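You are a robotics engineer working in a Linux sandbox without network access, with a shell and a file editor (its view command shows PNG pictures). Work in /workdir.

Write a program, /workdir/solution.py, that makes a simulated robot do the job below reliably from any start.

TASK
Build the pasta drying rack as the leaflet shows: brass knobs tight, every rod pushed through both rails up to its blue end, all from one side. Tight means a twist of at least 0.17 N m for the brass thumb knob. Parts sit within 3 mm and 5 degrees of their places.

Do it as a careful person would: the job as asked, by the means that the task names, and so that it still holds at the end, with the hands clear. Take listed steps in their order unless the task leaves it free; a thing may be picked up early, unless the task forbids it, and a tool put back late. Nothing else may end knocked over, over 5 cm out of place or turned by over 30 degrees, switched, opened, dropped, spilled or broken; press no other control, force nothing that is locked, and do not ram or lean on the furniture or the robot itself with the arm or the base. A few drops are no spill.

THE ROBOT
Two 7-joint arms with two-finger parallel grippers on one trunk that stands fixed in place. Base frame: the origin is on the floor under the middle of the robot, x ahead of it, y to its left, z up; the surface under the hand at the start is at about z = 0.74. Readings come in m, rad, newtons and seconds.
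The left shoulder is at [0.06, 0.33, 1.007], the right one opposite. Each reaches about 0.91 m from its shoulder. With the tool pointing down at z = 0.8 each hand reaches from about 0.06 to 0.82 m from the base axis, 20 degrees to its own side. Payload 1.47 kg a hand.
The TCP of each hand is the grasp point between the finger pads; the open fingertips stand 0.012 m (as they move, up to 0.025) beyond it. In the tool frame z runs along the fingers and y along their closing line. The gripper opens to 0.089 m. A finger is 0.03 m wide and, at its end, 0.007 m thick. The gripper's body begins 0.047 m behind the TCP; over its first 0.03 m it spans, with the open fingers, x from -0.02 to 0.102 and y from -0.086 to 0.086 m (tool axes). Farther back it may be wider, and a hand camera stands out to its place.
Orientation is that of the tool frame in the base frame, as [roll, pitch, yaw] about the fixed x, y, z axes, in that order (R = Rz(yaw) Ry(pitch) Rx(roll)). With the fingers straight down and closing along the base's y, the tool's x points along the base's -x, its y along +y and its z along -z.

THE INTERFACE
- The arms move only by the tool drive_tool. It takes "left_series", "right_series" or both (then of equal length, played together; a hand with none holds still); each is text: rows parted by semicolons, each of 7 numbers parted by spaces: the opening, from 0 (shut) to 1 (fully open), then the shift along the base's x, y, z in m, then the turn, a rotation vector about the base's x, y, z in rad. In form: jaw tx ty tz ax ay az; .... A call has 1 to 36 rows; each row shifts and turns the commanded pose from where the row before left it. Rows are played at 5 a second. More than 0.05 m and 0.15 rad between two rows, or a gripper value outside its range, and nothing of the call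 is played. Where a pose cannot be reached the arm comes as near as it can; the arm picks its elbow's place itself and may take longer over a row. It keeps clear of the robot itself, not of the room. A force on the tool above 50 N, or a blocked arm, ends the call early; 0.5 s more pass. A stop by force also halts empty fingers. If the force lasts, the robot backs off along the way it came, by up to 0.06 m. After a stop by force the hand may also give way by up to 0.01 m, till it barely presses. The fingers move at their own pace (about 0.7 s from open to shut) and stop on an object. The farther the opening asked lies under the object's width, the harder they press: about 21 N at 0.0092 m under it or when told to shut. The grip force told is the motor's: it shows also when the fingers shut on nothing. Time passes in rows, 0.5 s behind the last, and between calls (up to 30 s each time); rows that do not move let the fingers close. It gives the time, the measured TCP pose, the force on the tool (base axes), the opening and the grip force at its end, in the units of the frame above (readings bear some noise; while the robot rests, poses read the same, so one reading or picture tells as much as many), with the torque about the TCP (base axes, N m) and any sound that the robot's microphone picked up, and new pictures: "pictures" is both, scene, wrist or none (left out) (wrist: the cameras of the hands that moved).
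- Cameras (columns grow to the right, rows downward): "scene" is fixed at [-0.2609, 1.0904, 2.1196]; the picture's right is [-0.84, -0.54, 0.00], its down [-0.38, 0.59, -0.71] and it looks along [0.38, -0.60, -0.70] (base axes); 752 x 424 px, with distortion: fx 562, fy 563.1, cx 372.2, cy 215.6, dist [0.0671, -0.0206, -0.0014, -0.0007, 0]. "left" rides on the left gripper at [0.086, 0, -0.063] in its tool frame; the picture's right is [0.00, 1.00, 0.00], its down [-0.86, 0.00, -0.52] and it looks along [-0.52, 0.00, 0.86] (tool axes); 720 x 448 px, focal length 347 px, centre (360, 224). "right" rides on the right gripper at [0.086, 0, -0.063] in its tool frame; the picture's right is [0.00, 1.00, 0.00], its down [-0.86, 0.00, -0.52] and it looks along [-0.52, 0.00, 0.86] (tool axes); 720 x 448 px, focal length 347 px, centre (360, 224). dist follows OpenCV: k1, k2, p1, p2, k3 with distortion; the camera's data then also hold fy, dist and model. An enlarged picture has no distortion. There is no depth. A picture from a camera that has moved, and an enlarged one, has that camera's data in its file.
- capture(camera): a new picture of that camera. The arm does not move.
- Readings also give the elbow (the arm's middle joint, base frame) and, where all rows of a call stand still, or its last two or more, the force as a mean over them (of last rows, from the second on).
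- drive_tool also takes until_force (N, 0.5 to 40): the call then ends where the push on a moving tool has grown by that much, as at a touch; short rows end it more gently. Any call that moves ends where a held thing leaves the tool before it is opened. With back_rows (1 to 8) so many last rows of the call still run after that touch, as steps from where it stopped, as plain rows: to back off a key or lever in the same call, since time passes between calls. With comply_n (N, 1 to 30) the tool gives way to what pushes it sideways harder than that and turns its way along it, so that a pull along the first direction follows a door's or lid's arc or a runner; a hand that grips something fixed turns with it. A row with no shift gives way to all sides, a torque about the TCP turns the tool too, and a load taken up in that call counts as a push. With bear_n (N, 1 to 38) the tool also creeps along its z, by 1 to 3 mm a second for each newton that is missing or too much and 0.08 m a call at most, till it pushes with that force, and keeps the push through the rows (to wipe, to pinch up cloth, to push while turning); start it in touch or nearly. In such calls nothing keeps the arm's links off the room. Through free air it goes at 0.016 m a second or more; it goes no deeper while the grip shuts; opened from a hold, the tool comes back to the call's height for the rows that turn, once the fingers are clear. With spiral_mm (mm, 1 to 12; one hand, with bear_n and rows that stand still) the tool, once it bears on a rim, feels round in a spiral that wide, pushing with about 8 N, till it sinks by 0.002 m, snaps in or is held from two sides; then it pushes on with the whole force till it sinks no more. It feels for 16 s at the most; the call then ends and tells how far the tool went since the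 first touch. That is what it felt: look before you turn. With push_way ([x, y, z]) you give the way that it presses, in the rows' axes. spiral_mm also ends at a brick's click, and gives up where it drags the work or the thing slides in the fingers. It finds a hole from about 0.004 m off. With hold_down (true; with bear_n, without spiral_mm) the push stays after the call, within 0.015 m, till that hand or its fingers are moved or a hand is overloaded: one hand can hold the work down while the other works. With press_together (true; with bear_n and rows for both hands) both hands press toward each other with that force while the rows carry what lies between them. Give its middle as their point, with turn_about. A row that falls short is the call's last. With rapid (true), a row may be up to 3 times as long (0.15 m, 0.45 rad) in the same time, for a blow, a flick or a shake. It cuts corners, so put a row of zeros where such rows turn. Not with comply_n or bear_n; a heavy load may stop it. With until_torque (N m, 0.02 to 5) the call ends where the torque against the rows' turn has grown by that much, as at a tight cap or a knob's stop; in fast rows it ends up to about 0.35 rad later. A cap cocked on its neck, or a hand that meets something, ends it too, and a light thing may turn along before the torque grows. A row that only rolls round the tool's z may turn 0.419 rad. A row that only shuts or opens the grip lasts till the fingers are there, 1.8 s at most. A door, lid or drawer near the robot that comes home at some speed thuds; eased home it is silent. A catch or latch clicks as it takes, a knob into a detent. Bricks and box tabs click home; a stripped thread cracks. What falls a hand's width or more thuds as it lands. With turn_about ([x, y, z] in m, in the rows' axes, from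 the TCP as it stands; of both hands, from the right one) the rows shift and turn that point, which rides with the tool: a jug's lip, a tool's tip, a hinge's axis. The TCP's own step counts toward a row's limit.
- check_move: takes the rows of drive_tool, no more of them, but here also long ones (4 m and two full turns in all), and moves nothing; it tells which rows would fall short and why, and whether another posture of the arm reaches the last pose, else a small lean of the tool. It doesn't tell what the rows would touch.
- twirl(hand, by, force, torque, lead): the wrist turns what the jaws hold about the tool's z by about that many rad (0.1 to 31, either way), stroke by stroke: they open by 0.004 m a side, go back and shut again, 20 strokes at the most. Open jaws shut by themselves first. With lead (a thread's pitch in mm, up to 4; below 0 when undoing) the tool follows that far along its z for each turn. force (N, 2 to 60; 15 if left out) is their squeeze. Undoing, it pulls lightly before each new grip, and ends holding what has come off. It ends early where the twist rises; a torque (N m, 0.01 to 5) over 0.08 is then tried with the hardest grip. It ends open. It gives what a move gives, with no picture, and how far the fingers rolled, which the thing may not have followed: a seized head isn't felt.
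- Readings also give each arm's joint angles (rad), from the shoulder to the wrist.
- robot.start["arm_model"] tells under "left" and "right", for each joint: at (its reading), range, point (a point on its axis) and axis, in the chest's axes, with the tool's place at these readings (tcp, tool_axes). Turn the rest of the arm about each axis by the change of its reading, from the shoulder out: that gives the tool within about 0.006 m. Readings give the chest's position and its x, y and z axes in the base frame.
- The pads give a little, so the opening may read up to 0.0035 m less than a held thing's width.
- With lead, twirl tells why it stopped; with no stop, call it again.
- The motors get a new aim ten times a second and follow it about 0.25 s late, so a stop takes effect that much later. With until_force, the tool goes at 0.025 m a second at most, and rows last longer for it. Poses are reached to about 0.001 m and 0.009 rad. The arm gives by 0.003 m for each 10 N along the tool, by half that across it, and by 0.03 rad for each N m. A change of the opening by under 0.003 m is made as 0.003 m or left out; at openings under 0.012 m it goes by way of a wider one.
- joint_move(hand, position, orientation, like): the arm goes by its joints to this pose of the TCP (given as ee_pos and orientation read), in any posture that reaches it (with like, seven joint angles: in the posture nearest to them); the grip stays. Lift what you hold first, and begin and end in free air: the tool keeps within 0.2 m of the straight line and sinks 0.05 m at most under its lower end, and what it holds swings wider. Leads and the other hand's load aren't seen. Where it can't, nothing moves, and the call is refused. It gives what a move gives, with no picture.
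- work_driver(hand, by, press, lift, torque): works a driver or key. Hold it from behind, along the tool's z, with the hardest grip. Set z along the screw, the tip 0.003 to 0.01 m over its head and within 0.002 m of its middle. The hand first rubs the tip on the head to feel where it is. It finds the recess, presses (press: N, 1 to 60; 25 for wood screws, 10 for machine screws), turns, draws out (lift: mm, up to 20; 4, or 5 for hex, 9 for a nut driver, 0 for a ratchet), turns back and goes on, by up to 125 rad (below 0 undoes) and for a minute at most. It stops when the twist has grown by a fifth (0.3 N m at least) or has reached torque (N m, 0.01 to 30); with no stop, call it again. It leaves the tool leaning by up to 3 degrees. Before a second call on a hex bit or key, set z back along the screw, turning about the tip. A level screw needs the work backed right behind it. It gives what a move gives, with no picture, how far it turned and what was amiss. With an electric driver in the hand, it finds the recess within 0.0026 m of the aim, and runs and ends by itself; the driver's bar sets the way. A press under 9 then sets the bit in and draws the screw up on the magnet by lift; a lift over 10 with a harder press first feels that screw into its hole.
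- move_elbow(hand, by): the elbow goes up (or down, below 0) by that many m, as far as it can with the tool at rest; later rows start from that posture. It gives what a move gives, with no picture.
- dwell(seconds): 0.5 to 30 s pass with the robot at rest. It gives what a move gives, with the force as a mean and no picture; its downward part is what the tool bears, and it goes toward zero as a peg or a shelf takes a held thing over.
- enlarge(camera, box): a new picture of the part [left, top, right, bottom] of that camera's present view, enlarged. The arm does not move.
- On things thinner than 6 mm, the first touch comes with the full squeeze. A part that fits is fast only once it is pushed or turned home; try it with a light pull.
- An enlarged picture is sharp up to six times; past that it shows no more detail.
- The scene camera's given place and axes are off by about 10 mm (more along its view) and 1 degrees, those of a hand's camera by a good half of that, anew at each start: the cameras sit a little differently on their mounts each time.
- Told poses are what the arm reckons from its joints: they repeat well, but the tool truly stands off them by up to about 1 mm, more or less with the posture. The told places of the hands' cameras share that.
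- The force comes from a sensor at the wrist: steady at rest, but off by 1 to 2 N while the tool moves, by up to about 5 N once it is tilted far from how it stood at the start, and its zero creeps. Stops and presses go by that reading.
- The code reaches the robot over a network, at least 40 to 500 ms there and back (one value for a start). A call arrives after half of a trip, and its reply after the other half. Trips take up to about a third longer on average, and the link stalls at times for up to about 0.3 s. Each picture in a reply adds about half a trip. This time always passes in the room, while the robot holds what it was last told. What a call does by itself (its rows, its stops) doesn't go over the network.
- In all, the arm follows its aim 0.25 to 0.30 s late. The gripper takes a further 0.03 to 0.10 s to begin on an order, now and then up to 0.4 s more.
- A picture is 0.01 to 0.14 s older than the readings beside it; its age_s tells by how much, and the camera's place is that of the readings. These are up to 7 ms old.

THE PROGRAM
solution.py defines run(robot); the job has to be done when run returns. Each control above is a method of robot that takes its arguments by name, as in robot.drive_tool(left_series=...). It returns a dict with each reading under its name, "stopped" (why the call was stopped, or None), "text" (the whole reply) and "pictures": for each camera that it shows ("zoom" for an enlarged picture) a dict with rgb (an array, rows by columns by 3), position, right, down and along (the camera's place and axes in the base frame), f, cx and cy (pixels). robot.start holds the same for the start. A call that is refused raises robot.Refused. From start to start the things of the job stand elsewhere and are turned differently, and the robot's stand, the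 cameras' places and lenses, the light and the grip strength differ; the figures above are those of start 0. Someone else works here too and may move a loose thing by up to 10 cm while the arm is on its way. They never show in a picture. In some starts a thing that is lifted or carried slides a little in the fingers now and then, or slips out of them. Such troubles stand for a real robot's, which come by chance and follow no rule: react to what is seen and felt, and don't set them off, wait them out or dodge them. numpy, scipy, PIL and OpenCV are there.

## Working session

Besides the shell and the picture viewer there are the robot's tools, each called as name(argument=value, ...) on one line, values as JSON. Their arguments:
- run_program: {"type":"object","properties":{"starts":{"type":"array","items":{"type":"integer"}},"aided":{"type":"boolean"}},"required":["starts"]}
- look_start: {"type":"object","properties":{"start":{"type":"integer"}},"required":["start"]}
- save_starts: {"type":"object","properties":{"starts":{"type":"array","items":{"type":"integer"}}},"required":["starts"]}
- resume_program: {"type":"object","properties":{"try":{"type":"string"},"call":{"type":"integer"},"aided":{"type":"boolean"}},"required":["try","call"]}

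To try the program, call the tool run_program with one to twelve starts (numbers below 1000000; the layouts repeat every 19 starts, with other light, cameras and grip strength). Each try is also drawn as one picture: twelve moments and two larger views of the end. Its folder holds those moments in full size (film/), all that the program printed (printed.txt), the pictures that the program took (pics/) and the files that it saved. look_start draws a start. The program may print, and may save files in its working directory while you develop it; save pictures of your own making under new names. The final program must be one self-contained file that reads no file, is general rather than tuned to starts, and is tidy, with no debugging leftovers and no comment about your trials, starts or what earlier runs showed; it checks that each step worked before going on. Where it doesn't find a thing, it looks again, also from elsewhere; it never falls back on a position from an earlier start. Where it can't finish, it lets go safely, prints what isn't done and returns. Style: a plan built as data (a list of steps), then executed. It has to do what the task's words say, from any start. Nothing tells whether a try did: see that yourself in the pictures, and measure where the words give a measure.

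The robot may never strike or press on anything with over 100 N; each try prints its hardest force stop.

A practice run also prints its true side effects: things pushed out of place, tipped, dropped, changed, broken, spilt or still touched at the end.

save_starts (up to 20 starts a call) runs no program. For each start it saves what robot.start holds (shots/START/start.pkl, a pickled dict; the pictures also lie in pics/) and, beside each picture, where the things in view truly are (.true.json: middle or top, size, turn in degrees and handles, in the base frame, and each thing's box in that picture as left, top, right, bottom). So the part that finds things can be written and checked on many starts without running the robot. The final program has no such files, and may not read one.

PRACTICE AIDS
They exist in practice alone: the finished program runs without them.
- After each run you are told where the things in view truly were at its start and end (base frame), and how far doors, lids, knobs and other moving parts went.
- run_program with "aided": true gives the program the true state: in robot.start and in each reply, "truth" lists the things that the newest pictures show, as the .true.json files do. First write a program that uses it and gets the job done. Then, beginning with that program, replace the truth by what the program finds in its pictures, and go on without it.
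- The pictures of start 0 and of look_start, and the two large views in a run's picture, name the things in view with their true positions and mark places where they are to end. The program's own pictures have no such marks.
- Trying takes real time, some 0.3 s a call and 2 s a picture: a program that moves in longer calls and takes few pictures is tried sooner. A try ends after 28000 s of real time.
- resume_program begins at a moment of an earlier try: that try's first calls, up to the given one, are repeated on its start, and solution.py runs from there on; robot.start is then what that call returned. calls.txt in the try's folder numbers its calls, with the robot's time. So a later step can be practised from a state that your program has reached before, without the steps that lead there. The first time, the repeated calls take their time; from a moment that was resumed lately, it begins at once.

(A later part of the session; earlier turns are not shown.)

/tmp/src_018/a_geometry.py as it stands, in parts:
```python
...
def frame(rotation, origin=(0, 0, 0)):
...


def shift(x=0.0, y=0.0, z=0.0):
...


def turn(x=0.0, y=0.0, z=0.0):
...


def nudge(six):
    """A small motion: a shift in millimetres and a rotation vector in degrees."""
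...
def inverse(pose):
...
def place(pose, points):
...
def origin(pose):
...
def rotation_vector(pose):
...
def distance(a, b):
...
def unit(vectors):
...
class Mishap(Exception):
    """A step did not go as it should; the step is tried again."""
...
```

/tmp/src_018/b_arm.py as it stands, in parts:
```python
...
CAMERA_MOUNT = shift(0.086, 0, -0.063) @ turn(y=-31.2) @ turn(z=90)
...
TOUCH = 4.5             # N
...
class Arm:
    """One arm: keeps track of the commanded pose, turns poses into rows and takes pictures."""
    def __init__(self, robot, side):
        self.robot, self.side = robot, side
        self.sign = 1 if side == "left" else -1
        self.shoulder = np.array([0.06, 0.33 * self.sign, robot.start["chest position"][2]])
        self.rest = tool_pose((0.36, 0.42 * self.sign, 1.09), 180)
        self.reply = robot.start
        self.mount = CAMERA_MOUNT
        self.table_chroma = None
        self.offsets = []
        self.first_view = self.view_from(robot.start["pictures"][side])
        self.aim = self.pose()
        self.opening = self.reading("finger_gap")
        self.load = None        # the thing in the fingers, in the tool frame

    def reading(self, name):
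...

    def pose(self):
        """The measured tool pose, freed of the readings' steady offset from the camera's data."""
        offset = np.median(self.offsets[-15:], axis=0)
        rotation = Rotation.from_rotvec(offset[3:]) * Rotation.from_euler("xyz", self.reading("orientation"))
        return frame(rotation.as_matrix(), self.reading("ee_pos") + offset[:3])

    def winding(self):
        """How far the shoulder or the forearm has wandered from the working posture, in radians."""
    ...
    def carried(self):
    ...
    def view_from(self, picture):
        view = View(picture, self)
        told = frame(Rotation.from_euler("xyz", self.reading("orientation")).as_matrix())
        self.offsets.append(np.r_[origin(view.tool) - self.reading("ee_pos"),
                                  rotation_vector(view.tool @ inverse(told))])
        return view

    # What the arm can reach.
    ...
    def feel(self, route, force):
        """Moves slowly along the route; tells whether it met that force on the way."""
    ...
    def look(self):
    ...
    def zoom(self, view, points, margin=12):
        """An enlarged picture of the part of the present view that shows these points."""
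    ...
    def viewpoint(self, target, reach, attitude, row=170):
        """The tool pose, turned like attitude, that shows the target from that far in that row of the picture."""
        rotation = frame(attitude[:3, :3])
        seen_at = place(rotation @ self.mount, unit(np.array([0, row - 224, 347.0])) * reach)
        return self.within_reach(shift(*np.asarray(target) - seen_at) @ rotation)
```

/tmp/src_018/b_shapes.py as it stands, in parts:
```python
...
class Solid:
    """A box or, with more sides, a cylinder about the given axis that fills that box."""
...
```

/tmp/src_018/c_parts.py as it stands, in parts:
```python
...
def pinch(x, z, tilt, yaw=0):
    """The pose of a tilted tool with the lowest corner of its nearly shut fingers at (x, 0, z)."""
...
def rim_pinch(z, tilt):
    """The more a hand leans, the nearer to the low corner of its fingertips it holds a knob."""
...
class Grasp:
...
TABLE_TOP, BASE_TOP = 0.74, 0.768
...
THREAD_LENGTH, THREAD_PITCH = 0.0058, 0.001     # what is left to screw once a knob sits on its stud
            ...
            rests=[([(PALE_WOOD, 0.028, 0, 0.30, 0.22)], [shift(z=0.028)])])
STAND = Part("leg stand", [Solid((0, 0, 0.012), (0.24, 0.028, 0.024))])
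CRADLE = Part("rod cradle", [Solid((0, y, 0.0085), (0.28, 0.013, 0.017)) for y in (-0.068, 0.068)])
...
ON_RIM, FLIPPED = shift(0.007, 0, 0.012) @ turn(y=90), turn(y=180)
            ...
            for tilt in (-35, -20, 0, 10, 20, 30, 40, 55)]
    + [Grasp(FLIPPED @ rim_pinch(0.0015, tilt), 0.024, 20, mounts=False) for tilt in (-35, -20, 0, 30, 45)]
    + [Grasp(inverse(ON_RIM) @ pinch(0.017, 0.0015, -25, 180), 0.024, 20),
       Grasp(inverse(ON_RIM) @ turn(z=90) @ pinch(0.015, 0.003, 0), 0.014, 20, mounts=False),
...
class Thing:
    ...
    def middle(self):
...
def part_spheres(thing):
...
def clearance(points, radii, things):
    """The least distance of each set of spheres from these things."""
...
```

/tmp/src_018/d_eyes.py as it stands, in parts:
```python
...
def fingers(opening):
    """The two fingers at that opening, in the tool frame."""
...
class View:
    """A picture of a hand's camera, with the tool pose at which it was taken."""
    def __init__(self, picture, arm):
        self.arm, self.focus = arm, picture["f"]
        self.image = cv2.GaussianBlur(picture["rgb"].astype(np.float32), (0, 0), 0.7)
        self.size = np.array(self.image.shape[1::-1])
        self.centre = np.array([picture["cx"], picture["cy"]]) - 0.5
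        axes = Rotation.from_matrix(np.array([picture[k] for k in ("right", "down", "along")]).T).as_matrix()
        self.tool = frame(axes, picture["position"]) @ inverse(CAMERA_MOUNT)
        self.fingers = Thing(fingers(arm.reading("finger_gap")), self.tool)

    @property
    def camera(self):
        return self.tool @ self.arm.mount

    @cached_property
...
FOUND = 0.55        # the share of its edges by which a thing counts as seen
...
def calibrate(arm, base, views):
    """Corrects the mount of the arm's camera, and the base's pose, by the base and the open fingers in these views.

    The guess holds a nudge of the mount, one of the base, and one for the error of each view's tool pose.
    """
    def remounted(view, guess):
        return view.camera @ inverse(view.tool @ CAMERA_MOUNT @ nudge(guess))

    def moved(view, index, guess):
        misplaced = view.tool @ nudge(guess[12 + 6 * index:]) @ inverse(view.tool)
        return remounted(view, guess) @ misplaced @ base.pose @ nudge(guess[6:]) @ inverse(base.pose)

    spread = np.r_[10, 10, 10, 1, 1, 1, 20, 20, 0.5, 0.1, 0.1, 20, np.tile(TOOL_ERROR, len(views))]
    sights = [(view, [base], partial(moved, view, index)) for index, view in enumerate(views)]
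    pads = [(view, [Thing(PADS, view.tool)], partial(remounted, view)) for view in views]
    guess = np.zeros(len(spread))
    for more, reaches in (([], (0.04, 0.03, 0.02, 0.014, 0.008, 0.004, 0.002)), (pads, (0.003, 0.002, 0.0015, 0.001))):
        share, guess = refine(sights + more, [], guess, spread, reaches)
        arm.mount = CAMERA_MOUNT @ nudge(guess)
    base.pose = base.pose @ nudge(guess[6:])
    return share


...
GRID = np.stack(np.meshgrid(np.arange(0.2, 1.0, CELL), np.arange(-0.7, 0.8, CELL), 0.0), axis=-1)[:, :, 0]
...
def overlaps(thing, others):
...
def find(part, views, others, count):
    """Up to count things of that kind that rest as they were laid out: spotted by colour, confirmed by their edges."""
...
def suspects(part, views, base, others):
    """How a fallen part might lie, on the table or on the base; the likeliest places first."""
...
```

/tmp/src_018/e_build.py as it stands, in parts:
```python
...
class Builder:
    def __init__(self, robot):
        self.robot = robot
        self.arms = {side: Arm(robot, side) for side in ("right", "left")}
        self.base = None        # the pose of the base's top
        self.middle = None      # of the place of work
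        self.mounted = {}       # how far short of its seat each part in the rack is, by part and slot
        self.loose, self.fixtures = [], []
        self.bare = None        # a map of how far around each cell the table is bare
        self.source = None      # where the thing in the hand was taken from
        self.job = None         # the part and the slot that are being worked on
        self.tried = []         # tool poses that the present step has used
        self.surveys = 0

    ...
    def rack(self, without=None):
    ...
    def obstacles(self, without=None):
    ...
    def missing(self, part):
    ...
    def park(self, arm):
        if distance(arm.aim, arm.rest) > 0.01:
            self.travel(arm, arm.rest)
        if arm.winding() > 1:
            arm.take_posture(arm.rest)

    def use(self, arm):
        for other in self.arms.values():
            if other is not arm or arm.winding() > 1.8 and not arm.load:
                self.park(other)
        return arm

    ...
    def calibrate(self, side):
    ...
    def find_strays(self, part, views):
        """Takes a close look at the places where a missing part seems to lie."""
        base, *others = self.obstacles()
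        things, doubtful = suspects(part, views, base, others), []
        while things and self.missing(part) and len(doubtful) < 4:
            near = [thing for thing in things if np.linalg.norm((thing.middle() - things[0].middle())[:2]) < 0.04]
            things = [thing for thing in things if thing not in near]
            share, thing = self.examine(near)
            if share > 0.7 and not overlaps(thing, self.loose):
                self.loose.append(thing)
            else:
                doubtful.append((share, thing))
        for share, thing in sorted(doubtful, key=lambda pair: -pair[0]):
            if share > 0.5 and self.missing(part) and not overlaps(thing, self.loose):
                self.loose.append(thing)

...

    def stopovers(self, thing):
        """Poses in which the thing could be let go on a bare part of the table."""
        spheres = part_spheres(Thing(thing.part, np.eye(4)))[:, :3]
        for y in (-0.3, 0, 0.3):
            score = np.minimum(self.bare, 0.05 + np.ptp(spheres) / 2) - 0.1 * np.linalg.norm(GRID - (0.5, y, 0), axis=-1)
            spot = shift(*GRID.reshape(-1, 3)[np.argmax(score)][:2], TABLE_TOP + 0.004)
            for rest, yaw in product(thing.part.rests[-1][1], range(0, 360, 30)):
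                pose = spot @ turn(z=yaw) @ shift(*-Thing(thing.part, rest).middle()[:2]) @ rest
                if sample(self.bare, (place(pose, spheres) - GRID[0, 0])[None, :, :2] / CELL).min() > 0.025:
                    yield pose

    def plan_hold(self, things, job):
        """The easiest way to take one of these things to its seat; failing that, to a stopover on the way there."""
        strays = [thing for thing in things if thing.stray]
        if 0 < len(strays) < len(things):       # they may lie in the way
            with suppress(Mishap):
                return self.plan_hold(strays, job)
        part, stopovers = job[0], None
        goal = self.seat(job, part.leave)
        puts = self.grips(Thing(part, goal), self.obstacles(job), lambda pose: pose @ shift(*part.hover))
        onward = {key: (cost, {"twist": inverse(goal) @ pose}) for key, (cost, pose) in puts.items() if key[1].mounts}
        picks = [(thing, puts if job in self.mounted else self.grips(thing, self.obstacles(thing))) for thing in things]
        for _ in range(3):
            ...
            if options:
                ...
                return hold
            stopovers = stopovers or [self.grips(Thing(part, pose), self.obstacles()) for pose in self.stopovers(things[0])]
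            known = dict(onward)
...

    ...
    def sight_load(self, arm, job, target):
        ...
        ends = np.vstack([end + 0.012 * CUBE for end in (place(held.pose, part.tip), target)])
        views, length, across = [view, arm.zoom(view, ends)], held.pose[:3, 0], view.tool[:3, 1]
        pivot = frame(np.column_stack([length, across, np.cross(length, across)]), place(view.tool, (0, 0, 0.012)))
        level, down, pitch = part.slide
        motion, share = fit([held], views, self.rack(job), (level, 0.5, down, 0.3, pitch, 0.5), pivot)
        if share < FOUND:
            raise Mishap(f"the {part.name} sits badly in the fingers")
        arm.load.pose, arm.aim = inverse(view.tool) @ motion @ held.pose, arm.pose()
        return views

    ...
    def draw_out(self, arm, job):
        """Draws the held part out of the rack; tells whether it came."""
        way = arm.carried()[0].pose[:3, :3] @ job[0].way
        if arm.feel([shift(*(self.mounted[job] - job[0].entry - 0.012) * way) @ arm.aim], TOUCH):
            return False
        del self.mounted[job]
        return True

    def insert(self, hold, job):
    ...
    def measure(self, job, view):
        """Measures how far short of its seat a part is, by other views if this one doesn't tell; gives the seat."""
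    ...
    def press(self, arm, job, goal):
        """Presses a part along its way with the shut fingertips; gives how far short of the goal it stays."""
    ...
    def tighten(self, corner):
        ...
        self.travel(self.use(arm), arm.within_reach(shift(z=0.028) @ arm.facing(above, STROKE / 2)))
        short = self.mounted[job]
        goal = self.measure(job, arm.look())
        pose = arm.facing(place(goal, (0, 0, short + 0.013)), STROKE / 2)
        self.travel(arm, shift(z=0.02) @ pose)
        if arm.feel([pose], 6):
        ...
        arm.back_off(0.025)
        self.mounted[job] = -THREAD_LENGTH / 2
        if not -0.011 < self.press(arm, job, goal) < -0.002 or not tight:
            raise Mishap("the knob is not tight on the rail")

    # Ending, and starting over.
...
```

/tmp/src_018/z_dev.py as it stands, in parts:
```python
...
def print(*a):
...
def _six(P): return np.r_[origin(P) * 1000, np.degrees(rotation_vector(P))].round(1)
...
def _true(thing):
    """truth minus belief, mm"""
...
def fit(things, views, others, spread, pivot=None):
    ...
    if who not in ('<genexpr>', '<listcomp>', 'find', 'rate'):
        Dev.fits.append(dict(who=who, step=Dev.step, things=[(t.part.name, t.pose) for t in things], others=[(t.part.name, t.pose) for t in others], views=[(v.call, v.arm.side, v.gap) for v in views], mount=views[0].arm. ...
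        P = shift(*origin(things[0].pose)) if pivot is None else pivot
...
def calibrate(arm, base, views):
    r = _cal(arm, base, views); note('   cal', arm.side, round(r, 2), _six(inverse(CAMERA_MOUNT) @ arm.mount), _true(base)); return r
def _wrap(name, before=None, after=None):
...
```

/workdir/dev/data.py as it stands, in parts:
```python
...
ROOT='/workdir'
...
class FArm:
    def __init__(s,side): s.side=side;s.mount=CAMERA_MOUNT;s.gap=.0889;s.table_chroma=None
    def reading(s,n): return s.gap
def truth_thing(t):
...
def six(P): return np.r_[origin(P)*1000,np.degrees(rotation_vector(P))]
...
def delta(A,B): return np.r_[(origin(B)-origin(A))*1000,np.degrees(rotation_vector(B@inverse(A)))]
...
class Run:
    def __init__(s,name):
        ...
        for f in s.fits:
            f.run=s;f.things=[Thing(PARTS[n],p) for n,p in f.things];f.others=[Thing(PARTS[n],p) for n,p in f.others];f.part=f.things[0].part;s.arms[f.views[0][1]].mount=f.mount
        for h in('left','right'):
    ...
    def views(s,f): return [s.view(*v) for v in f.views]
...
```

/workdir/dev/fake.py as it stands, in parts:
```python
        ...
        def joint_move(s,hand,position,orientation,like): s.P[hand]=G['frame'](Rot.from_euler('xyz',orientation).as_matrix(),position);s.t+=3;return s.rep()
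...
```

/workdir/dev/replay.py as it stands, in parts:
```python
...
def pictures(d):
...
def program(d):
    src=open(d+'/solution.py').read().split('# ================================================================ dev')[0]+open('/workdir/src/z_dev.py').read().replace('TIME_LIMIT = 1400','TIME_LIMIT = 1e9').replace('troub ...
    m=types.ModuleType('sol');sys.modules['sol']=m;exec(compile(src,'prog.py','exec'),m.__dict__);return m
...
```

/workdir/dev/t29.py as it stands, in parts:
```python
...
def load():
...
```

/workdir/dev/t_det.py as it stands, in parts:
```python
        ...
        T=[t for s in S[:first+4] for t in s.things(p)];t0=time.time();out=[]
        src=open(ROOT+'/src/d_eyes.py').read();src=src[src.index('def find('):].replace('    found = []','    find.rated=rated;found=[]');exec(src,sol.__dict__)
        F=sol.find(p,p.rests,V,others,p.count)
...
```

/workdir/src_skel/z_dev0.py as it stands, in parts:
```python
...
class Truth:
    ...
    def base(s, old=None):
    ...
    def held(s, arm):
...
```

```bash
cd /workdir; python3 - <<'E'
import re
def sub(f,a,b,n=1):
    s=open(f).read();assert s.count(a)>=1,(f,a);assert n!=1 or s.count(a)==1,(f,a,s.count(a));open(f,'w').write(s.replace(a,b))
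f='src/b_arm.py'
sub(f,'''        self.mount = CAMERA_MOUNT
        self.table_chroma = None
        self.offsets = []
''','''        self.mount = CAMERA_MOUNT       # the camera's told pose, in the tool frame
        self.correction = np.eye(4)     # from there to its true pose
        self.table_chroma = None
        self.offsets, self.offset = [], np.zeros(6)
''')
sub(f,'''        offset = np.median(self.offsets[-15:], axis=0)
        rotation = Rotation.from_rotvec(offset[3:]) * Rotation.from_euler("xyz", self.reading("orientation"))
        return frame(rotation.as_matrix(), self.reading("ee_pos") + offset[:3])
''','''        rotation = Rotation.from_rotvec(self.offset[3:]) * Rotation.from_euler("xyz", self.reading("orientation"))
        return frame(rotation.as_matrix(), self.reading("ee_pos") + self.offset[:3])
''')
sub(f,'''        view = View(picture, self)
        told = frame(Rotation.from_euler("xyz", self.reading("orientation")).as_matrix())
        self.offsets.append(np.r_[origin(view.tool) - self.reading("ee_pos"),
                                  rotation_vector(view.tool @ inverse(told))])
        return view
''','''        """The view in a picture. Its data tell the readings' offset, and how far along its sight the camera sits."""
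        view = View(picture, self)
        tool = view.told @ inverse(CAMERA_MOUNT)
        read = frame(Rotation.from_euler("xyz", self.reading("orientation")).as_matrix(), self.reading("ee_pos"))
        self.offsets.append((origin(tool) - origin(read), rotation_vector(tool @ inverse(read)), view.told[:3, 2]))
        shifts, turns, sights = np.transpose(self.offsets, (1, 0, 2))
        terms = np.vstack([0.15 * np.eye(3, 4), *(np.c_[np.eye(3), sight] for sight in sights)])
        *steady, ahead = np.linalg.lstsq(terms, np.r_[0, 0, 0, shifts.ravel()], rcond=None)[0]
        self.offset, self.mount = np.r_[steady, np.median(turns[-15:], axis=0)], CAMERA_MOUNT @ shift(z=ahead)
        return view
''')
sub(f,'''        offset = np.median(self.offsets[-15:], axis=0)
        rotation = Rotation.from_rotvec(-offset[3:]) * Rotation.from_matrix(pose[:3, :3])
        reply = self.robot.joint_move(hand=self.side, position=list(origin(pose) - offset[:3]),
''','''        rotation = Rotation.from_rotvec(-self.offset[3:]) * Rotation.from_matrix(pose[:3, :3])
        reply = self.robot.joint_move(hand=self.side, position=list(origin(pose) - self.offset[:3]),
''')
sub(f,'place(rotation @ self.mount, unit(','place(rotation @ self.mount @ self.correction, unit(')
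f='src/d_eyes.py'
sub(f,'''        self.tool = frame(axes, picture["position"]) @ inverse(CAMERA_MOUNT)
        self.fingers = Thing(fingers(arm.reading("finger_gap")), self.tool)

    @property
    def camera(self):
        return self.tool @ self.arm.mount
''','''        self.told = frame(axes, picture["position"])
        self.fingers = Thing(fingers(arm.reading("finger_gap")), self.tool)

    @property
    def tool(self):
        return self.told @ inverse(self.arm.mount)

    @property
    def camera(self):
        return self.told @ self.arm.correction
''')
sub(f,'inverse(view.tool @ CAMERA_MOUNT @ nudge(guess))','inverse(view.told @ nudge(guess))')
sub(f,'arm.mount = CAMERA_MOUNT @ nudge(guess)','arm.correction = nudge(guess)')
f='src/c_parts.py'
sub(f,'[Solid((0, 0, 0.012), (0.24, 0.028, 0.024))]','[Solid((0, 0, 0.0125), (0.242, 0.032, 0.025))]')
sub(f,'''    + [Grasp(FLIPPED @ rim_pinch(0.0015, tilt), 0.024, 20, mounts=False) for tilt in (-35, -20, 0, 30, 45)]
''','''    + [Grasp(pinch(x, -0.011, 0), 0.024, 4) for x in (0.007, 0.023)]
    + [Grasp(FLIPPED @ rim_pinch(0.0015, tilt), 0.024, 20, mounts=False) for tilt in (-35, -20, 0, 30, 45)]
    + [Grasp(FLIPPED @ pinch(x, 0.0015, 0), 0.024, 24, mounts=False) for x in (0.007, 0.023)]
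''')
f='src/e_build.py'
sub(f,'arm.mount = CAMERA_MOUNT','arm.correction = np.eye(4)')
sub(f,'if arm.winding() > 1:','if arm.winding() > 0.55:')
sub(f,'arm.winding() > 1.8 and','arm.winding() > 1.3 and')
sub(f,'''        base, *others = self.obstacles()
        things, doubtful = suspects(part, views, base, others), []
''','''        base, *others = self.obstacles()
        things, doubtful = find(part, views, self.obstacles(), 1) + suspects(part, views, base, others), []

        def apart(thing):
            return not overlaps(thing, self.rack()[1:] + self.loose)

''')
sub(f,'if share > 0.7 and not overlaps(thing, self.loose):','if share > 0.7 and apart(thing):')
sub(f,'if share > 0.5 and self.missing(part) and not overlaps(thing, self.loose):','if share > 0.5 and self.missing(part) and apart(thing):')
sub(f,'''    def stopovers(self, thing):
        """Poses in which the thing could be let go on a bare part of the table."""
        spheres = part_spheres(Thing(thing.part, np.eye(4)))[:, :3]
        for y in (-0.3, 0, 0.3):
            score = np.minimum(self.bare, 0.05 + np.ptp(spheres) / 2) - 0.1 * np.linalg.norm(GRID - (0.5, y, 0), axis=-1)
            spot = shift(*GRID.reshape(-1, 3)[np.argmax(score)][:2], TABLE_TOP + 0.004)
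            for rest, yaw in product(thing.part.rests[-1][1], range(0, 360, 30)):
                pose = spot @ turn(z=yaw) @ shift(*-Thing(thing.part, rest).middle()[:2]) @ rest
''','''    def bare_spot(self, part, y):
        """A place on the table, near that y, with room for a part."""
        room = np.minimum(self.bare, clearance(GRID[:, :, None] + (0, 0, TABLE_TOP), 0, self.rack()[:1]))
        score = np.minimum(room, 0.05 + part.solids[0].half.max()) - 0.1 * np.linalg.norm(GRID - (0.5, y, 0), axis=-1)
        return GRID.reshape(-1, 3)[np.argmax(score), :2]

    def stopovers(self, part):
        """Poses in which a part could be let go on the bare table."""
        spheres = part_spheres(Thing(part, np.eye(4)))[:, :3]
        for y in (-0.3, 0, 0.3):
            spot = shift(*self.bare_spot(part, y), TABLE_TOP + 0.004)
            for rest, yaw in product(part.rests[-1][1], range(0, 360, 30)):
                pose = spot @ turn(z=yaw) @ shift(*-Thing(part, rest).middle()[:2]) @ rest
''')
sub(f,'self.stopovers(things[0])','self.stopovers(part)')
sub(f,'''        views, length, across = [view, arm.zoom(view, ends)], held.pose[:3, 0], view.tool[:3, 1]
        pivot = frame(np.column_stack([length, across, np.cross(length, across)]), place(view.tool, (0, 0, 0.012)))
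''','''        views, across = [view, arm.zoom(view, ends)], view.tool[:3, 1]
        normal = unit(np.cross(held.pose[:3, 0], across))
        pivot = frame(np.column_stack([np.cross(across, normal), across, normal]), place(view.tool, (0, 0, 0.012)))
''')
sub(f,'''        if share < FOUND:
            raise Mishap(f"the {part.name} sits badly in the fingers")
''','''        if share < FOUND:           # it won't go back into its holder
            self.source = shift(*self.bare_spot(part, 0.3 * arm.sign) - Thing(part, self.source).middle()[:2]) @ self.source
            raise Mishap(f"the {part.name} sits badly in the fingers")
''')
sub(f,'''        way = arm.carried()[0].pose[:3, :3] @ job[0].way
        if arm.feel([shift(*(self.mounted[job] - job[0].entry - 0.012) * way) @ arm.aim], TOUCH):
            return False
''','''        start, way = arm.aim, arm.carried()[0].pose[:3, :3] @ job[0].way
        out = shift(*(self.mounted[job] - job[0].entry - 0.012) * way) @ start
        if all(arm.feel([out], TOUCH) for _ in range(3)):
            self.mounted[job] += distance(start, arm.aim)
            return False
''')
sub(f,'''        short = self.mounted[job]
        goal = self.measure(job, arm.look())
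''','''        goal = self.measure(job, arm.look())
        short = np.clip(self.mounted[job] + 0.0007, -THREAD_LENGTH, 0)
''')
sub(f,'''        self.mounted[job] = -THREAD_LENGTH / 2
        if not -0.011 < self.press(arm, job, goal) < -0.002 or not tight:
''','''        self.mounted[job] = -THREAD_LENGTH / 2
        down = short < -0.004 or -0.011 < self.press(arm, job, goal) < -0.002
        if not (tight and down):
''')
sub(f,'self.source = None      # where the thing in the hand was taken from','self.source = None      # where the thing in the hand goes back to after a mishap')
f='src/z_dev.py'
sub(f,'mount=views[0].arm.mount,','mount=views[0].arm.mount, correction=views[0].arm.correction,')
sub(f,"_six(inverse(CAMERA_MOUNT) @ arm.mount), _true(base))","_six(arm.correction), _true(base), 'ahead', _six(inverse(CAMERA_MOUNT) @ arm.mount)[2])")
f='dev/data.py'
sub(f,'s.side=side;s.mount=CAMERA_MOUNT;','s.side=side;s.mount=CAMERA_MOUNT;s.correction=np.eye(4);')
sub(f,'s.arms[f.views[0][1]].mount=f.mount',"a=s.arms[f.views[0][1]];a.mount,a.correction=(f.mount,f.correction) if hasattr(f,'correction') else (CAMERA_MOUNT,inverse(CAMERA_MOUNT)@f.mount)")
E
grep -n "mount\b" src/*.py dev/fake.py dev/t46.py dev/t41.py | grep -v "def mount\|Builder.mount\|self.mount(" ; cat dev/fake.py
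```

```text
src/b_arm.py:23:        self.mount = CAMERA_MOUNT       # the camera's told pose, in the tool frame
src/b_arm.py:56:        self.offset, self.mount = np.r_[steady, np.median(turns[-15:], axis=0)], CAMERA_MOUNT @ shift(z=ahead)
src/b_arm.py:206:        seen_at = place(rotation @ self.mount @ self.correction, unit(np.array([0, row - 224, 347.0])) * reach)
src/d_eyes.py:35:        return self.told @ inverse(self.arm.mount)
src/d_eyes.py:205:    """Corrects the mount of the arm's camera, and the base's pose, by the base and the open fingers in these views.
src/d_eyes.py:207:    The guess holds a nudge of the mount, one of the base, and one for the error of each view's tool pose.
src/z_dev.py:49:        Dev.fits.append(dict(who=who, step=Dev.step, things=[(t.part.name, t.pose) for t in things], others=[(t.part.name, t.pose) for t in others], views=[(v.call, v.arm.side, v.gap) for v in views], mount=views[0].arm.mount, correction=views[0].arm.correction, spread=np.array(spread), pivot=pivot, motion=motion, share=share, call=Dev.robot.calls))
src/z_dev.py:59:    r = _cal(arm, base, views); note('   cal', arm.side, round(r, 2), _six(arm.correction), _true(base), 'ahead', _six(inverse(CAMERA_MOUNT) @ arm.mount)[2]); return r
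dev/t41.py:23:                try: b.mount(part,slot);res[kind,'ok']+=1
# kinematic stand-in for the robot with stubbed vision: checks row limits, reach and the program's logic
import sys,os,pickle,json,types,re,numpy as np
from scipy.spatial.transform import Rotation as Rot
root='/workdir';src=open(root+'/solution.py').read();os.makedirs(f'/tmp/fake{os.getpid()}',exist_ok=True);os.chdir(f'/tmp/fake{os.getpid()}')
def trial(i,hook=None):
    m=types.ModuleType('sol');sys.modules['sol']=m;exec(compile(src,root+'/solution.py','exec'),m.__dict__);G=m.__dict__
    d=pickle.load(open(f'{root}/shots/{i}/start.pkl','rb'));th={}
    for c in('scene','left','right'):
        for t in json.load(open(f'{root}/shots/{i}/pics/000_{c}.true.json'))['things']: th[t['name'],tuple(t['centre'])]=t
    th=list(th.values());kn=[t for t in th if 'knob' in t['name']]
    for t in kn[:4-len(kn)]: th.append({**t,'centre':[t['centre'][0]-.02,t['centre'][1]+.04,.747]})
    shift,turn,Thing=m.shift,m.turn,m.Thing
    def tt(t):
        n=t['name'];P=shift(*t['centre'])
        if 'base' in n: return Thing(m.BASE,P@shift(z=.014)@turn(z=(t['yaw']+180)%180-90))
        if 'leg' in n: return Thing(m.LEG,P@shift(z=.053)@turn(z=t['yaw']))
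        if 'rail' in n: return Thing(m.RAIL,P@turn(z=t['yaw']+90))
        if 'knob' in n: return Thing(m.KNOB,P@shift(z=.007))
        if 'rod' in n: return Thing(m.ROD,P@turn(z=(t['yaw']+90)%180)@shift(x=-.0975))
    T=[x for x in map(tt,th) if x]
    if hook: hook(m,T)
    m._fit=lambda *a:(np.eye(4),.9);m._cal=lambda *a:.9;m._find=lambda part,v,o,c,*a:[t for t in T if t.part is part][:c]
    m.spots=lambda *a:[(.8,next(t.pose for t in T if t.part is m.BASE))]
    m.bare_table=lambda v,o:np.float32(np.minimum(m.clearance(m.GRID[:,:,None]+(0,0,.745),0,o),np.minimum(m.GRID[...,0]-.33,.85-m.GRID[...,0])).clip(0));m.Dev.x=float(os.environ.get('X',0))
    class F:
        Refused=KeyError
        def __init__(s):
            s.P={h:G['frame'](Rot.from_euler('xyz',d[h+'_orientation']).as_matrix(),d[h+'_ee_pos']) for h in('left','right')};s.gap={'left':.0889,'right':.0889};s.t=0;s.shut=0;s.start=s.rep(['left','right']);s.B=None
        def rep(s,pics=()):
            r={'time':round(s.t,1),'text':'time','stopped':None,'chest position':[0,0,1.007],'truth':[],'pictures':{}}
            for h,P in s.P.items():
                r[h+'_ee_pos']=P[:3,3].copy();r[h+'_orientation']=Rot.from_matrix(P[:3,:3]).as_euler('xyz');r[h+'_finger_gap']=s.gap[h];r[h+'_joint angles']=np.zeros(7);r[h+'_contact_force']=np.zeros(3)
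                C=P@G['CAMERA_MOUNT']
                if h in pics: r['pictures'][h]=dict(rgb=np.zeros((448,720,3)),f=347,cx=360,cy=224,position=C[:3,3],right=C[:3,0],down=C[:3,1],along=C[:3,2])
            return r
        def drive_tool(s,pictures,**kw):
            h='left' if 'left_series' in kw else 'right';rows=[np.array(r.split(),float) for r in kw[h+'_series'].split(';')];assert len(rows)<=36
            a=m.Dev.builder.arms[h];cut=0
            if 'until_force' in kw and len(rows)>5: cut=(0 if a.load.part is m.ROD else 2) if a.load else (3 if 'tighten' in m.Dev.step else 5)
            stop=cut>0
            for r in rows[:-cut] if stop else rows:
                w=np.linalg.norm(r[4:]);assert np.linalg.norm(r[1:4])<=.05 and (w<=.15 or w<=.419 and not r[1:4].any()),r
                s.P[h]=G['frame'](Rot.from_rotvec(r[4:]).as_matrix()@s.P[h][:3,:3],s.P[h][:3,3]+r[1:4]);s.t+=.2
                b=m.Dev.builder;a=b.arms[h]
                if a.stretch(s.P[h])>.645: m.note('STRETCH',a.stretch(s.P[h]),s.P[h][:3,3])
                if abs(a.roll(s.P[h]))>150 and s.t>8: m.note('ROLL',a.roll(s.P[h]))
                if s.P[h][2,3]>1.16: m.note('HIGH',s.P[h][:3,3])
                if r[0]==0 and not s.shut: s.gap[h]=s.gap[h]-.010
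                elif r[0]>0: s.gap[h]=r[0]*.0889
                s.shut=r[0]==0
            s.t+=.6;r=s.rep([h] if pictures!='none' else [])
            if stop: r['stopped']='touch'
            return r
        def joint_move(s,hand,position,orientation,like): s.P[hand]=G['frame'](Rot.from_euler('xyz',orientation).as_matrix(),position);s.t+=3;return s.rep()
        def twirl(s,**kw): s.t+=30;r=s.rep();r['stopped']='torque';return r
        def check_move(s,**kw): return {'text':''}
        def enlarge(s,camera,box): r=s.rep([camera]);r['pictures']={'zoom':r['pictures'][camera]};return r
    G['run'](F());m.Dev.out.close()
    return open('out.txt').read()
if __name__=='__main__':
  for i in map(int,sys.argv[2:]):
    o=trial(i).split('\n')
    print('#####',i);print('\n'.join(l[:200] for l in o if re.search(sys.argv[1],l)))
```

```bash
cd /workdir; sed -i 's/short = np.clip(self.mounted\[job\] + 0.0007, -THREAD_LENGTH, 0)/short = np.clip(self.mounted[job], -THREAD_LENGTH, 0)/' src/e_build.py; cat > dev/t47.py <<'E'
# replays view_from and the calibration on logged runs
import sys;sys.path.insert(0,'/workdir/dev')
from data import *
import types
for name in sys.argv[1:]:
    d=f'{ROOT}/runs/{name}';log=[l for l in replay.pictures(d) if 'refused' not in l]
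    robot=types.SimpleNamespace(start=replay.load(log[0]['reply']))
    for side in('left','right'):
        arm=Arm(robot,side);A=[six(inverse(CAMERA_MOUNT)@arm.mount)[2]];views=[];out=''
        for l in log[1:]:
            p=(l['reply'].get('pictures') or {}).get(side)
            if p is None: continue
            cal=l['tag'].startswith('calibrate')
            arm.reply=replay.load(l['reply']) if cal else l['reply']
            v=arm.view_from(arm.reply['pictures'][side] if cal else {**p,'rgb':np.zeros((8,8,3))});A.append(six(inverse(CAMERA_MOUNT)@arm.mount)[2])
            if cal:
                views.append(v)
                if len(views)==5:
                    t=[t for t in l['reply']['truth'] if 'base' in t['name']][0];base=truth_thing(t);P=base.pose;base.pose=P@nudge((5,-4,0,0,0,1))
                    sh=calibrate(arm,base,views);out=f'cal {sh:.2f} {six(arm.correction).round(1)} base err {delta(P,base.pose)[:3].round(1)}'
        print(name,side,np.round(A,1)[[0,1,2,5,10,-1]],(arm.offset[:3]*1000).round(1),out,flush=True)
E
python3 dev/t47.py 018_start80 018_start76 018_start77 018_start81 018_start87 018_start86 018_start83
```

```text
018_start80 left [-0.4 -1.5 -1.5 -1.4 -1.6 -1. ] [-0.8  0.9 -1.1] cal 0.95 [ 1.3  6.9 -1.7  0.7  0.4  0.4] base err [-0.7  1.8 -2.2]
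018_start80 right [9.9 9.4 9.8 9.6 9.5 9.6] [ 0.4 -0.3  0. ] cal 0.95 [  1.2  -3.8 -23.7   0.1  -0.3   0.2] base err [0.7 0.5 0.6]
018_start76 left [-0.7 -0.7 -0.4 -0.4 -0.5 -0.3] [-1.2  0.5 -0.3] cal 0.96 [-3.9  0.4  3.1 -0.2 -0.3  0.1] base err [-1.3  0.1 -0.7]
018_start76 right [-0.4 -0.8 -0.7 -0.7 -0.7 -0.4] [ 0.4 -0.1  0.2] cal 0.96 [ 5.7 -4.  -6.9  0.2 -0.3 -0.1] base err [0.8 0.7 0.5]
018_start77 left [ 0.8 -0.9 -0.6 -0.4 -0.5 -0.4] [ 1.6  1.  -0.5] cal 0.94 [ 3.1  3.2 11.2 -0.6  0.3  0.1] base err [ 1.1  0.1 -0.5]
018_start77 right [-1.  -0.7 -0.6 -0.7 -0.7 -0.4] [-0.4 -0.3  0.4] cal 0.95 [ 3.7 -0.8  3.4  0.   0.1  0.3] base err [-0.7 -1.1 -0.5]
018_start81 left [-0.8 -2.8 -2.4 -1.5 -1.7 -1.1] [-1.4  0.3 -1.2] cal 0.96 [-1.1  7.   0.2  0.5  0.2 -0. ] base err [-1.5  0.3 -2. ]
018_start81 right [-0.5 -0.9 -0.7 -0.6 -0.5 -0.7] [0.6 0.1 0.2] cal 0.93 [ 0.1  4.  -4.2 -0.6  0.6 -0.2] base err [ 0.8  0.5 -0.5]
018_start87 left [-0.1 -0.2 -0.3 -0.5 -0.6 -0.4] [-0.2 -2.  -0.6] cal 0.94 [ 3.2 -0.6  0.5 -0.5 -0.   0.4] base err [-1.5 -1.2 -1.4]
018_start87 right [-0.9 -0.9 -0.9 -0.4 -0.5 -0.5] [0.2 0.7 0.4] cal 0.94 [ 3.8 -5.1  3.4 -0.1 -0.4 -0.3] base err [1.9 0.8 1.8]
018_start86 left [ 0.7 -1.3 -1.1 -0.9 -0.9 -0.4] [ 1.7  0.4 -0.5] cal 0.96 [ 1.7 -0.3 -8.6  0.4 -0.6 -0.5] base err [ 1.7  0.5 -1.1]
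018_start86 right [-0.6 -0.2 -0.7 -0.7 -0.8 -0.4] [-0.4 -0.2  0.3] cal 0.95 [-4.2 -1.8  5.  -0.6  0.6  0.2] base err [-0.4 -0.1 -0.6]
018_start83 left [-0.3 -0.4 -0.2 -0.7 -0.7 -0.5] [-0.1  1.7 -0.5] cal 0.96 [ 4.   2.6 -2.3  0.4  0.1  0.1] base err [-0.   2.  -0.7]
018_start83 right [-0.7 -0.7 -0.7 -0.8 -0.9 -0.8] [ 0.  -0.6  0. ] cal 0.95 [ 7.1 -4.7  3.3 -0.2  0.6 -0.2] base err [-0.5 -0.8 -0.2]
```

```bash
cd /workdir; python3 - <<'E'
def sub(f,a,b):
    s=open(f).read();assert s.count(a)==1,(f,a,s.count(a));open(f,'w').write(s.replace(a,b))
f='src/b_arm.py'
sub(f,'''        self.mount = CAMERA_MOUNT       # the camera's told pose, in the tool frame
        self.correction = np.eye(4)     # from there to its true pose
        self.table_chroma = None
        self.offsets, self.offset = [], np.zeros(6)
''','''        self.mount = self.told_mount(robot.start["pictures"][side])
        self.correction = np.eye(4)     # from the camera's told pose to its true one
        self.table_chroma = None
        self.offsets = []
''')
sub(f,'''    def pose(self):
        """The measured tool pose, freed of the readings' steady offset from the camera's data."""
        rotation = Rotation.from_rotvec(self.offset[3:]) * Rotation.from_euler("xyz", self.reading("orientation"))
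        return frame(rotation.as_matrix(), self.reading("ee_pos") + self.offset[:3])
''','''    def read_pose(self):
        return frame(Rotation.from_euler("xyz", self.reading("orientation")).as_matrix(), self.reading("ee_pos"))

    def pose(self):
        """The measured tool pose, freed of the readings' steady offset from the camera's data."""
        offset, read = np.median(self.offsets[-15:], axis=0), self.read_pose()
        return frame(Rotation.from_rotvec(offset[3:]).as_matrix() @ read[:3, :3], origin(read) + offset[:3])

    def told_mount(self, picture):
        """Where the camera's data put it on the hand; that may be ahead of its usual place or behind it."""
        ahead = (picture["position"] - origin(self.read_pose() @ CAMERA_MOUNT)) @ picture["along"]
        return CAMERA_MOUNT @ shift(z=ahead if abs(ahead) > 0.002 else 0)
''')
s=open(f).read();a=s.index('        """The view in a picture.');b=s.index('        return view\n',a)
s=s[:a]+'''        view, read = View(picture, self), self.read_pose()
        self.offsets.append(np.r_[origin(view.tool) - origin(read), rotation_vector(view.tool @ inverse(read))])
'''+s[b:];open(f,'w').write(s)
sub(f,'''        rotation = Rotation.from_rotvec(-self.offset[3:]) * Rotation.from_matrix(pose[:3, :3])
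        reply = self.robot.joint_move(hand=self.side, position=list(origin(pose) - self.offset[:3]),
''','''        offset = np.median(self.offsets[-15:], axis=0)
        rotation = Rotation.from_rotvec(-offset[3:]) * Rotation.from_matrix(pose[:3, :3])
        reply = self.robot.joint_move(hand=self.side, position=list(origin(pose) - offset[:3]),
''')
f='src/d_eyes.py'
sub(f,'''        self.fingers = Thing(fingers(arm.reading("finger_gap")), self.tool)

    @property
    def tool(self):
        return self.told @ inverse(self.arm.mount)
''','''        self.tool = self.told @ inverse(arm.mount)
        self.fingers = Thing(fingers(arm.reading("finger_gap")), self.tool)
''')
E
sed -i 's/(arm.offset\[:3\]\*1000).round(1)/(np.median(arm.offsets[-15:],0)[:3]*1000).round(1)/' dev/t47.py; python3 dev/t47.py 018_start80 018_start81; ./build.sh; time python3 dev/fake.py 'PRINT|Trace|Error|STRETCH|ROLL|HIGH|END' 12 13 14 15 16 17 18
```

```text
018_start80 left [0. 0. 0. 0. 0. 0.] [-0.5  0.8 -0.1] cal 0.95 [ 1.3  6.8 -3.1  0.7  0.5  0.4] base err [-0.7  1.7 -1.2]
018_start80 right [9.8 9.8 9.8 9.8 9.8 9.8] [ 0.4 -0.3  0.3] cal 0.95 [  1.2  -3.8 -24.    0.1  -0.3   0.2] base err [0.7 0.5 0.8]
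018_start81 left [0. 0. 0. 0. 0. 0.] [-1.2  0.2 -0.2] cal 0.96 [-1.1  7.  -1.2  0.5  0.2 -0. ] base err [-1.6  0.2 -0.8]
018_start81 right [0. 0. 0. 0. 0. 0.] [0.6 0.2 0.9] cal 0.93 [ 0.1  4.  -4.8 -0.7  0.6 -0.2] base err [0.7 0.6 0. ]
1619 ../solution.py
##### 12
PRINT Trouble in mount: no knob lies within reach
PRINT The rack is built.
END t 881.4 calls 421
##### 13
PRINT The rack is built.
END t 860.4 calls 412
##### 14
PRINT The rack is built.
END t 864.0 calls 412
##### 15
PRINT The rack is built.
END t 868.0 calls 412
##### 16
PRINT The rack is built.
END t 847.4 calls 405
##### 17
PRINT The rack is built.
END t 852.6 calls 405
##### 18
PRINT The rack is built.
END t 846.6 calls 405
real	3m19.062s
user	3m16.929s
sys	0m1.796s
```

```bash
cd /workdir; grep -c "told_mount" src/b_arm.py; python3 dev/fake.py 'PRINT|hold|=== mount knob|find knob|surveyed' 12 | grep -n -A12 "find knob\|mount knob" | grep -i "knob\|hold\|surveyed" | cut -c1-200 | head -30; python3 - <<'E'
import json
for c in('scene','left','right'):
    print(c,[(t['name'][-4:],t['centre']) for t in json.load(open(f'/workdir/shots/12/pics/000_{c}.true.json'))['things'] if 'knob' in t['name'] or 'leg' in t['name']])
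E
```

```text
2
2:   find knob 4 of 4 0s [[0.7, 0.296, 0.749], [0.586, 0.347, 0.749], [0.68, 0.336, 0.749], [0.566, 0.387, 0.749]]
3-=== note_holders  t 77.8 call 42
4-   hold left [0.508 0.395 0.826] grasp 2 lean [ -0. -20.] [ -4. -19.] roll -8 24 stretch 0.31 0.57
5-   hold left [0.568 0.395 0.826] grasp 1 lean [ -0. -10.] [ -2. -10.] roll -7 11 stretch 0.41 0.56
6-   hold left [0.628 0.395 0.826] grasp 0 lean [0. 0.] [0. 0.] roll -7 37 stretch 0.51 0.44
7-   hold left [0.688 0.395 0.826] grasp 0 lean [0. 0.] [0. 0.] roll -6 17 stretch 0.57 0.36
8-   hold left [0.521 0.286 0.753] grasp 0 lean [0. 0.] [0. 0.] roll 3 29 stretch 0.39 0.55
9-   hold left [0.599 0.206 0.753] grasp 0 lean [0. 0.] [0. 0.] roll 12 13 stretch 0.48 0.49
10:=== mount knob (1, -1) t 218.4 call 131
11-   hold left [0.7   0.296 0.749] grasp 4 lean [-14. -14.] [ -9. -18.] roll -42 9 stretch 0.51 0.58
12:=== mount knob (1, 1) t 331.4 call 171
13-   hold left [0.68  0.336 0.749] grasp 3 lean [ -0. -10.] [-5. -9.] roll -1 -4 stretch 0.5 0.57
14:=== mount knob (-1, -1) t 443.6 call 211
15-   hold left [0.586 0.347 0.749] grasp 2 lean [0. 0.] [0. 0.] roll -77 37 stretch 0.45 0.46
16:=== mount knob (-1, 1) t 555.4 call 250
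17-PRINT Trouble in mount: no knob lies within reach
18:   find knob 1 of 1 0s [[0.7, 0.296, 0.749]]
19-   surveyed t 586.6 missing [0, 0, 0, 0] strays []
20-   hold left [0.417 0.12  0.934] grasp 2 lean [0. 0.] [0. 0.] roll 17 17 stretch 0.39 0.39
21-   hold right [ 0.444 -0.282  0.759] grasp 0 lean [ 25. -14.] [24. -6.] roll -77 -125 stretch 0.29 0.47
22-   hold right [ 0.486 -0.282  0.759] grasp 0 lean [ 26. -28.] [ 19. -33.] roll -75 -121 stretch 0.28 0.34
23-   hold right [ 0.526 -0.282  0.759] grasp 0 lean [25. -0.] [ 19. -33.] roll -82 -123 stretch 0.42 0.31
24-   hold right [ 0.57  -0.282  0.759] grasp 0 lean [ 26. -28.] [ 19. -33.] roll -76 -125 stretch 0.35 0.29
25-   hold right [ 0.61  -0.282  0.759] grasp 0 lean [25. -0.] [ 21. -19.] roll -83 -131 stretch 0.5 0.31
26-   hold right [ 0.654 -0.282  0.759] grasp 0 lean [ 25. -14.] [ 21. -19.] roll -81 -134 stretch 0.48 0.29
27-   hold right [ 0.696 -0.282  0.759] grasp 0 lean [25. -0.] [ 21. -19.] roll -84 -137 stretch 0.58 0.26
scene [(' leg', [0.508, 0.395, 0.836]), (' leg', [0.568, 0.395, 0.836]), (' leg', [0.628, 0.395, 0.836]), (' leg', [0.688, 0.395, 0.836]), ('knob', [0.7, 0.296, 0.747]), ('knob', [0.586, 0.347, 0.747])]
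left [(' leg', [0.508, 0.395, 0.836]), (' leg', [0.568, 0.395, 0.836]), (' leg', [0.628, 0.395, 0.836]), (' leg', [0.688, 0.395, 0.836]), ('knob', [0.7, 0.296, 0.747]), ('knob', [0.586, 0.347, 0.747])]
right [(' leg', [0.508, 0.395, 0.836]), (' leg', [0.568, 0.395, 0.836]), (' leg', [0.628, 0.395, 0.836]), (' leg', [0.688, 0.395, 0.836]), ('knob', [0.7, 0.296, 0.747]), ('knob', [0.586, 0.347, 0.747])]
```

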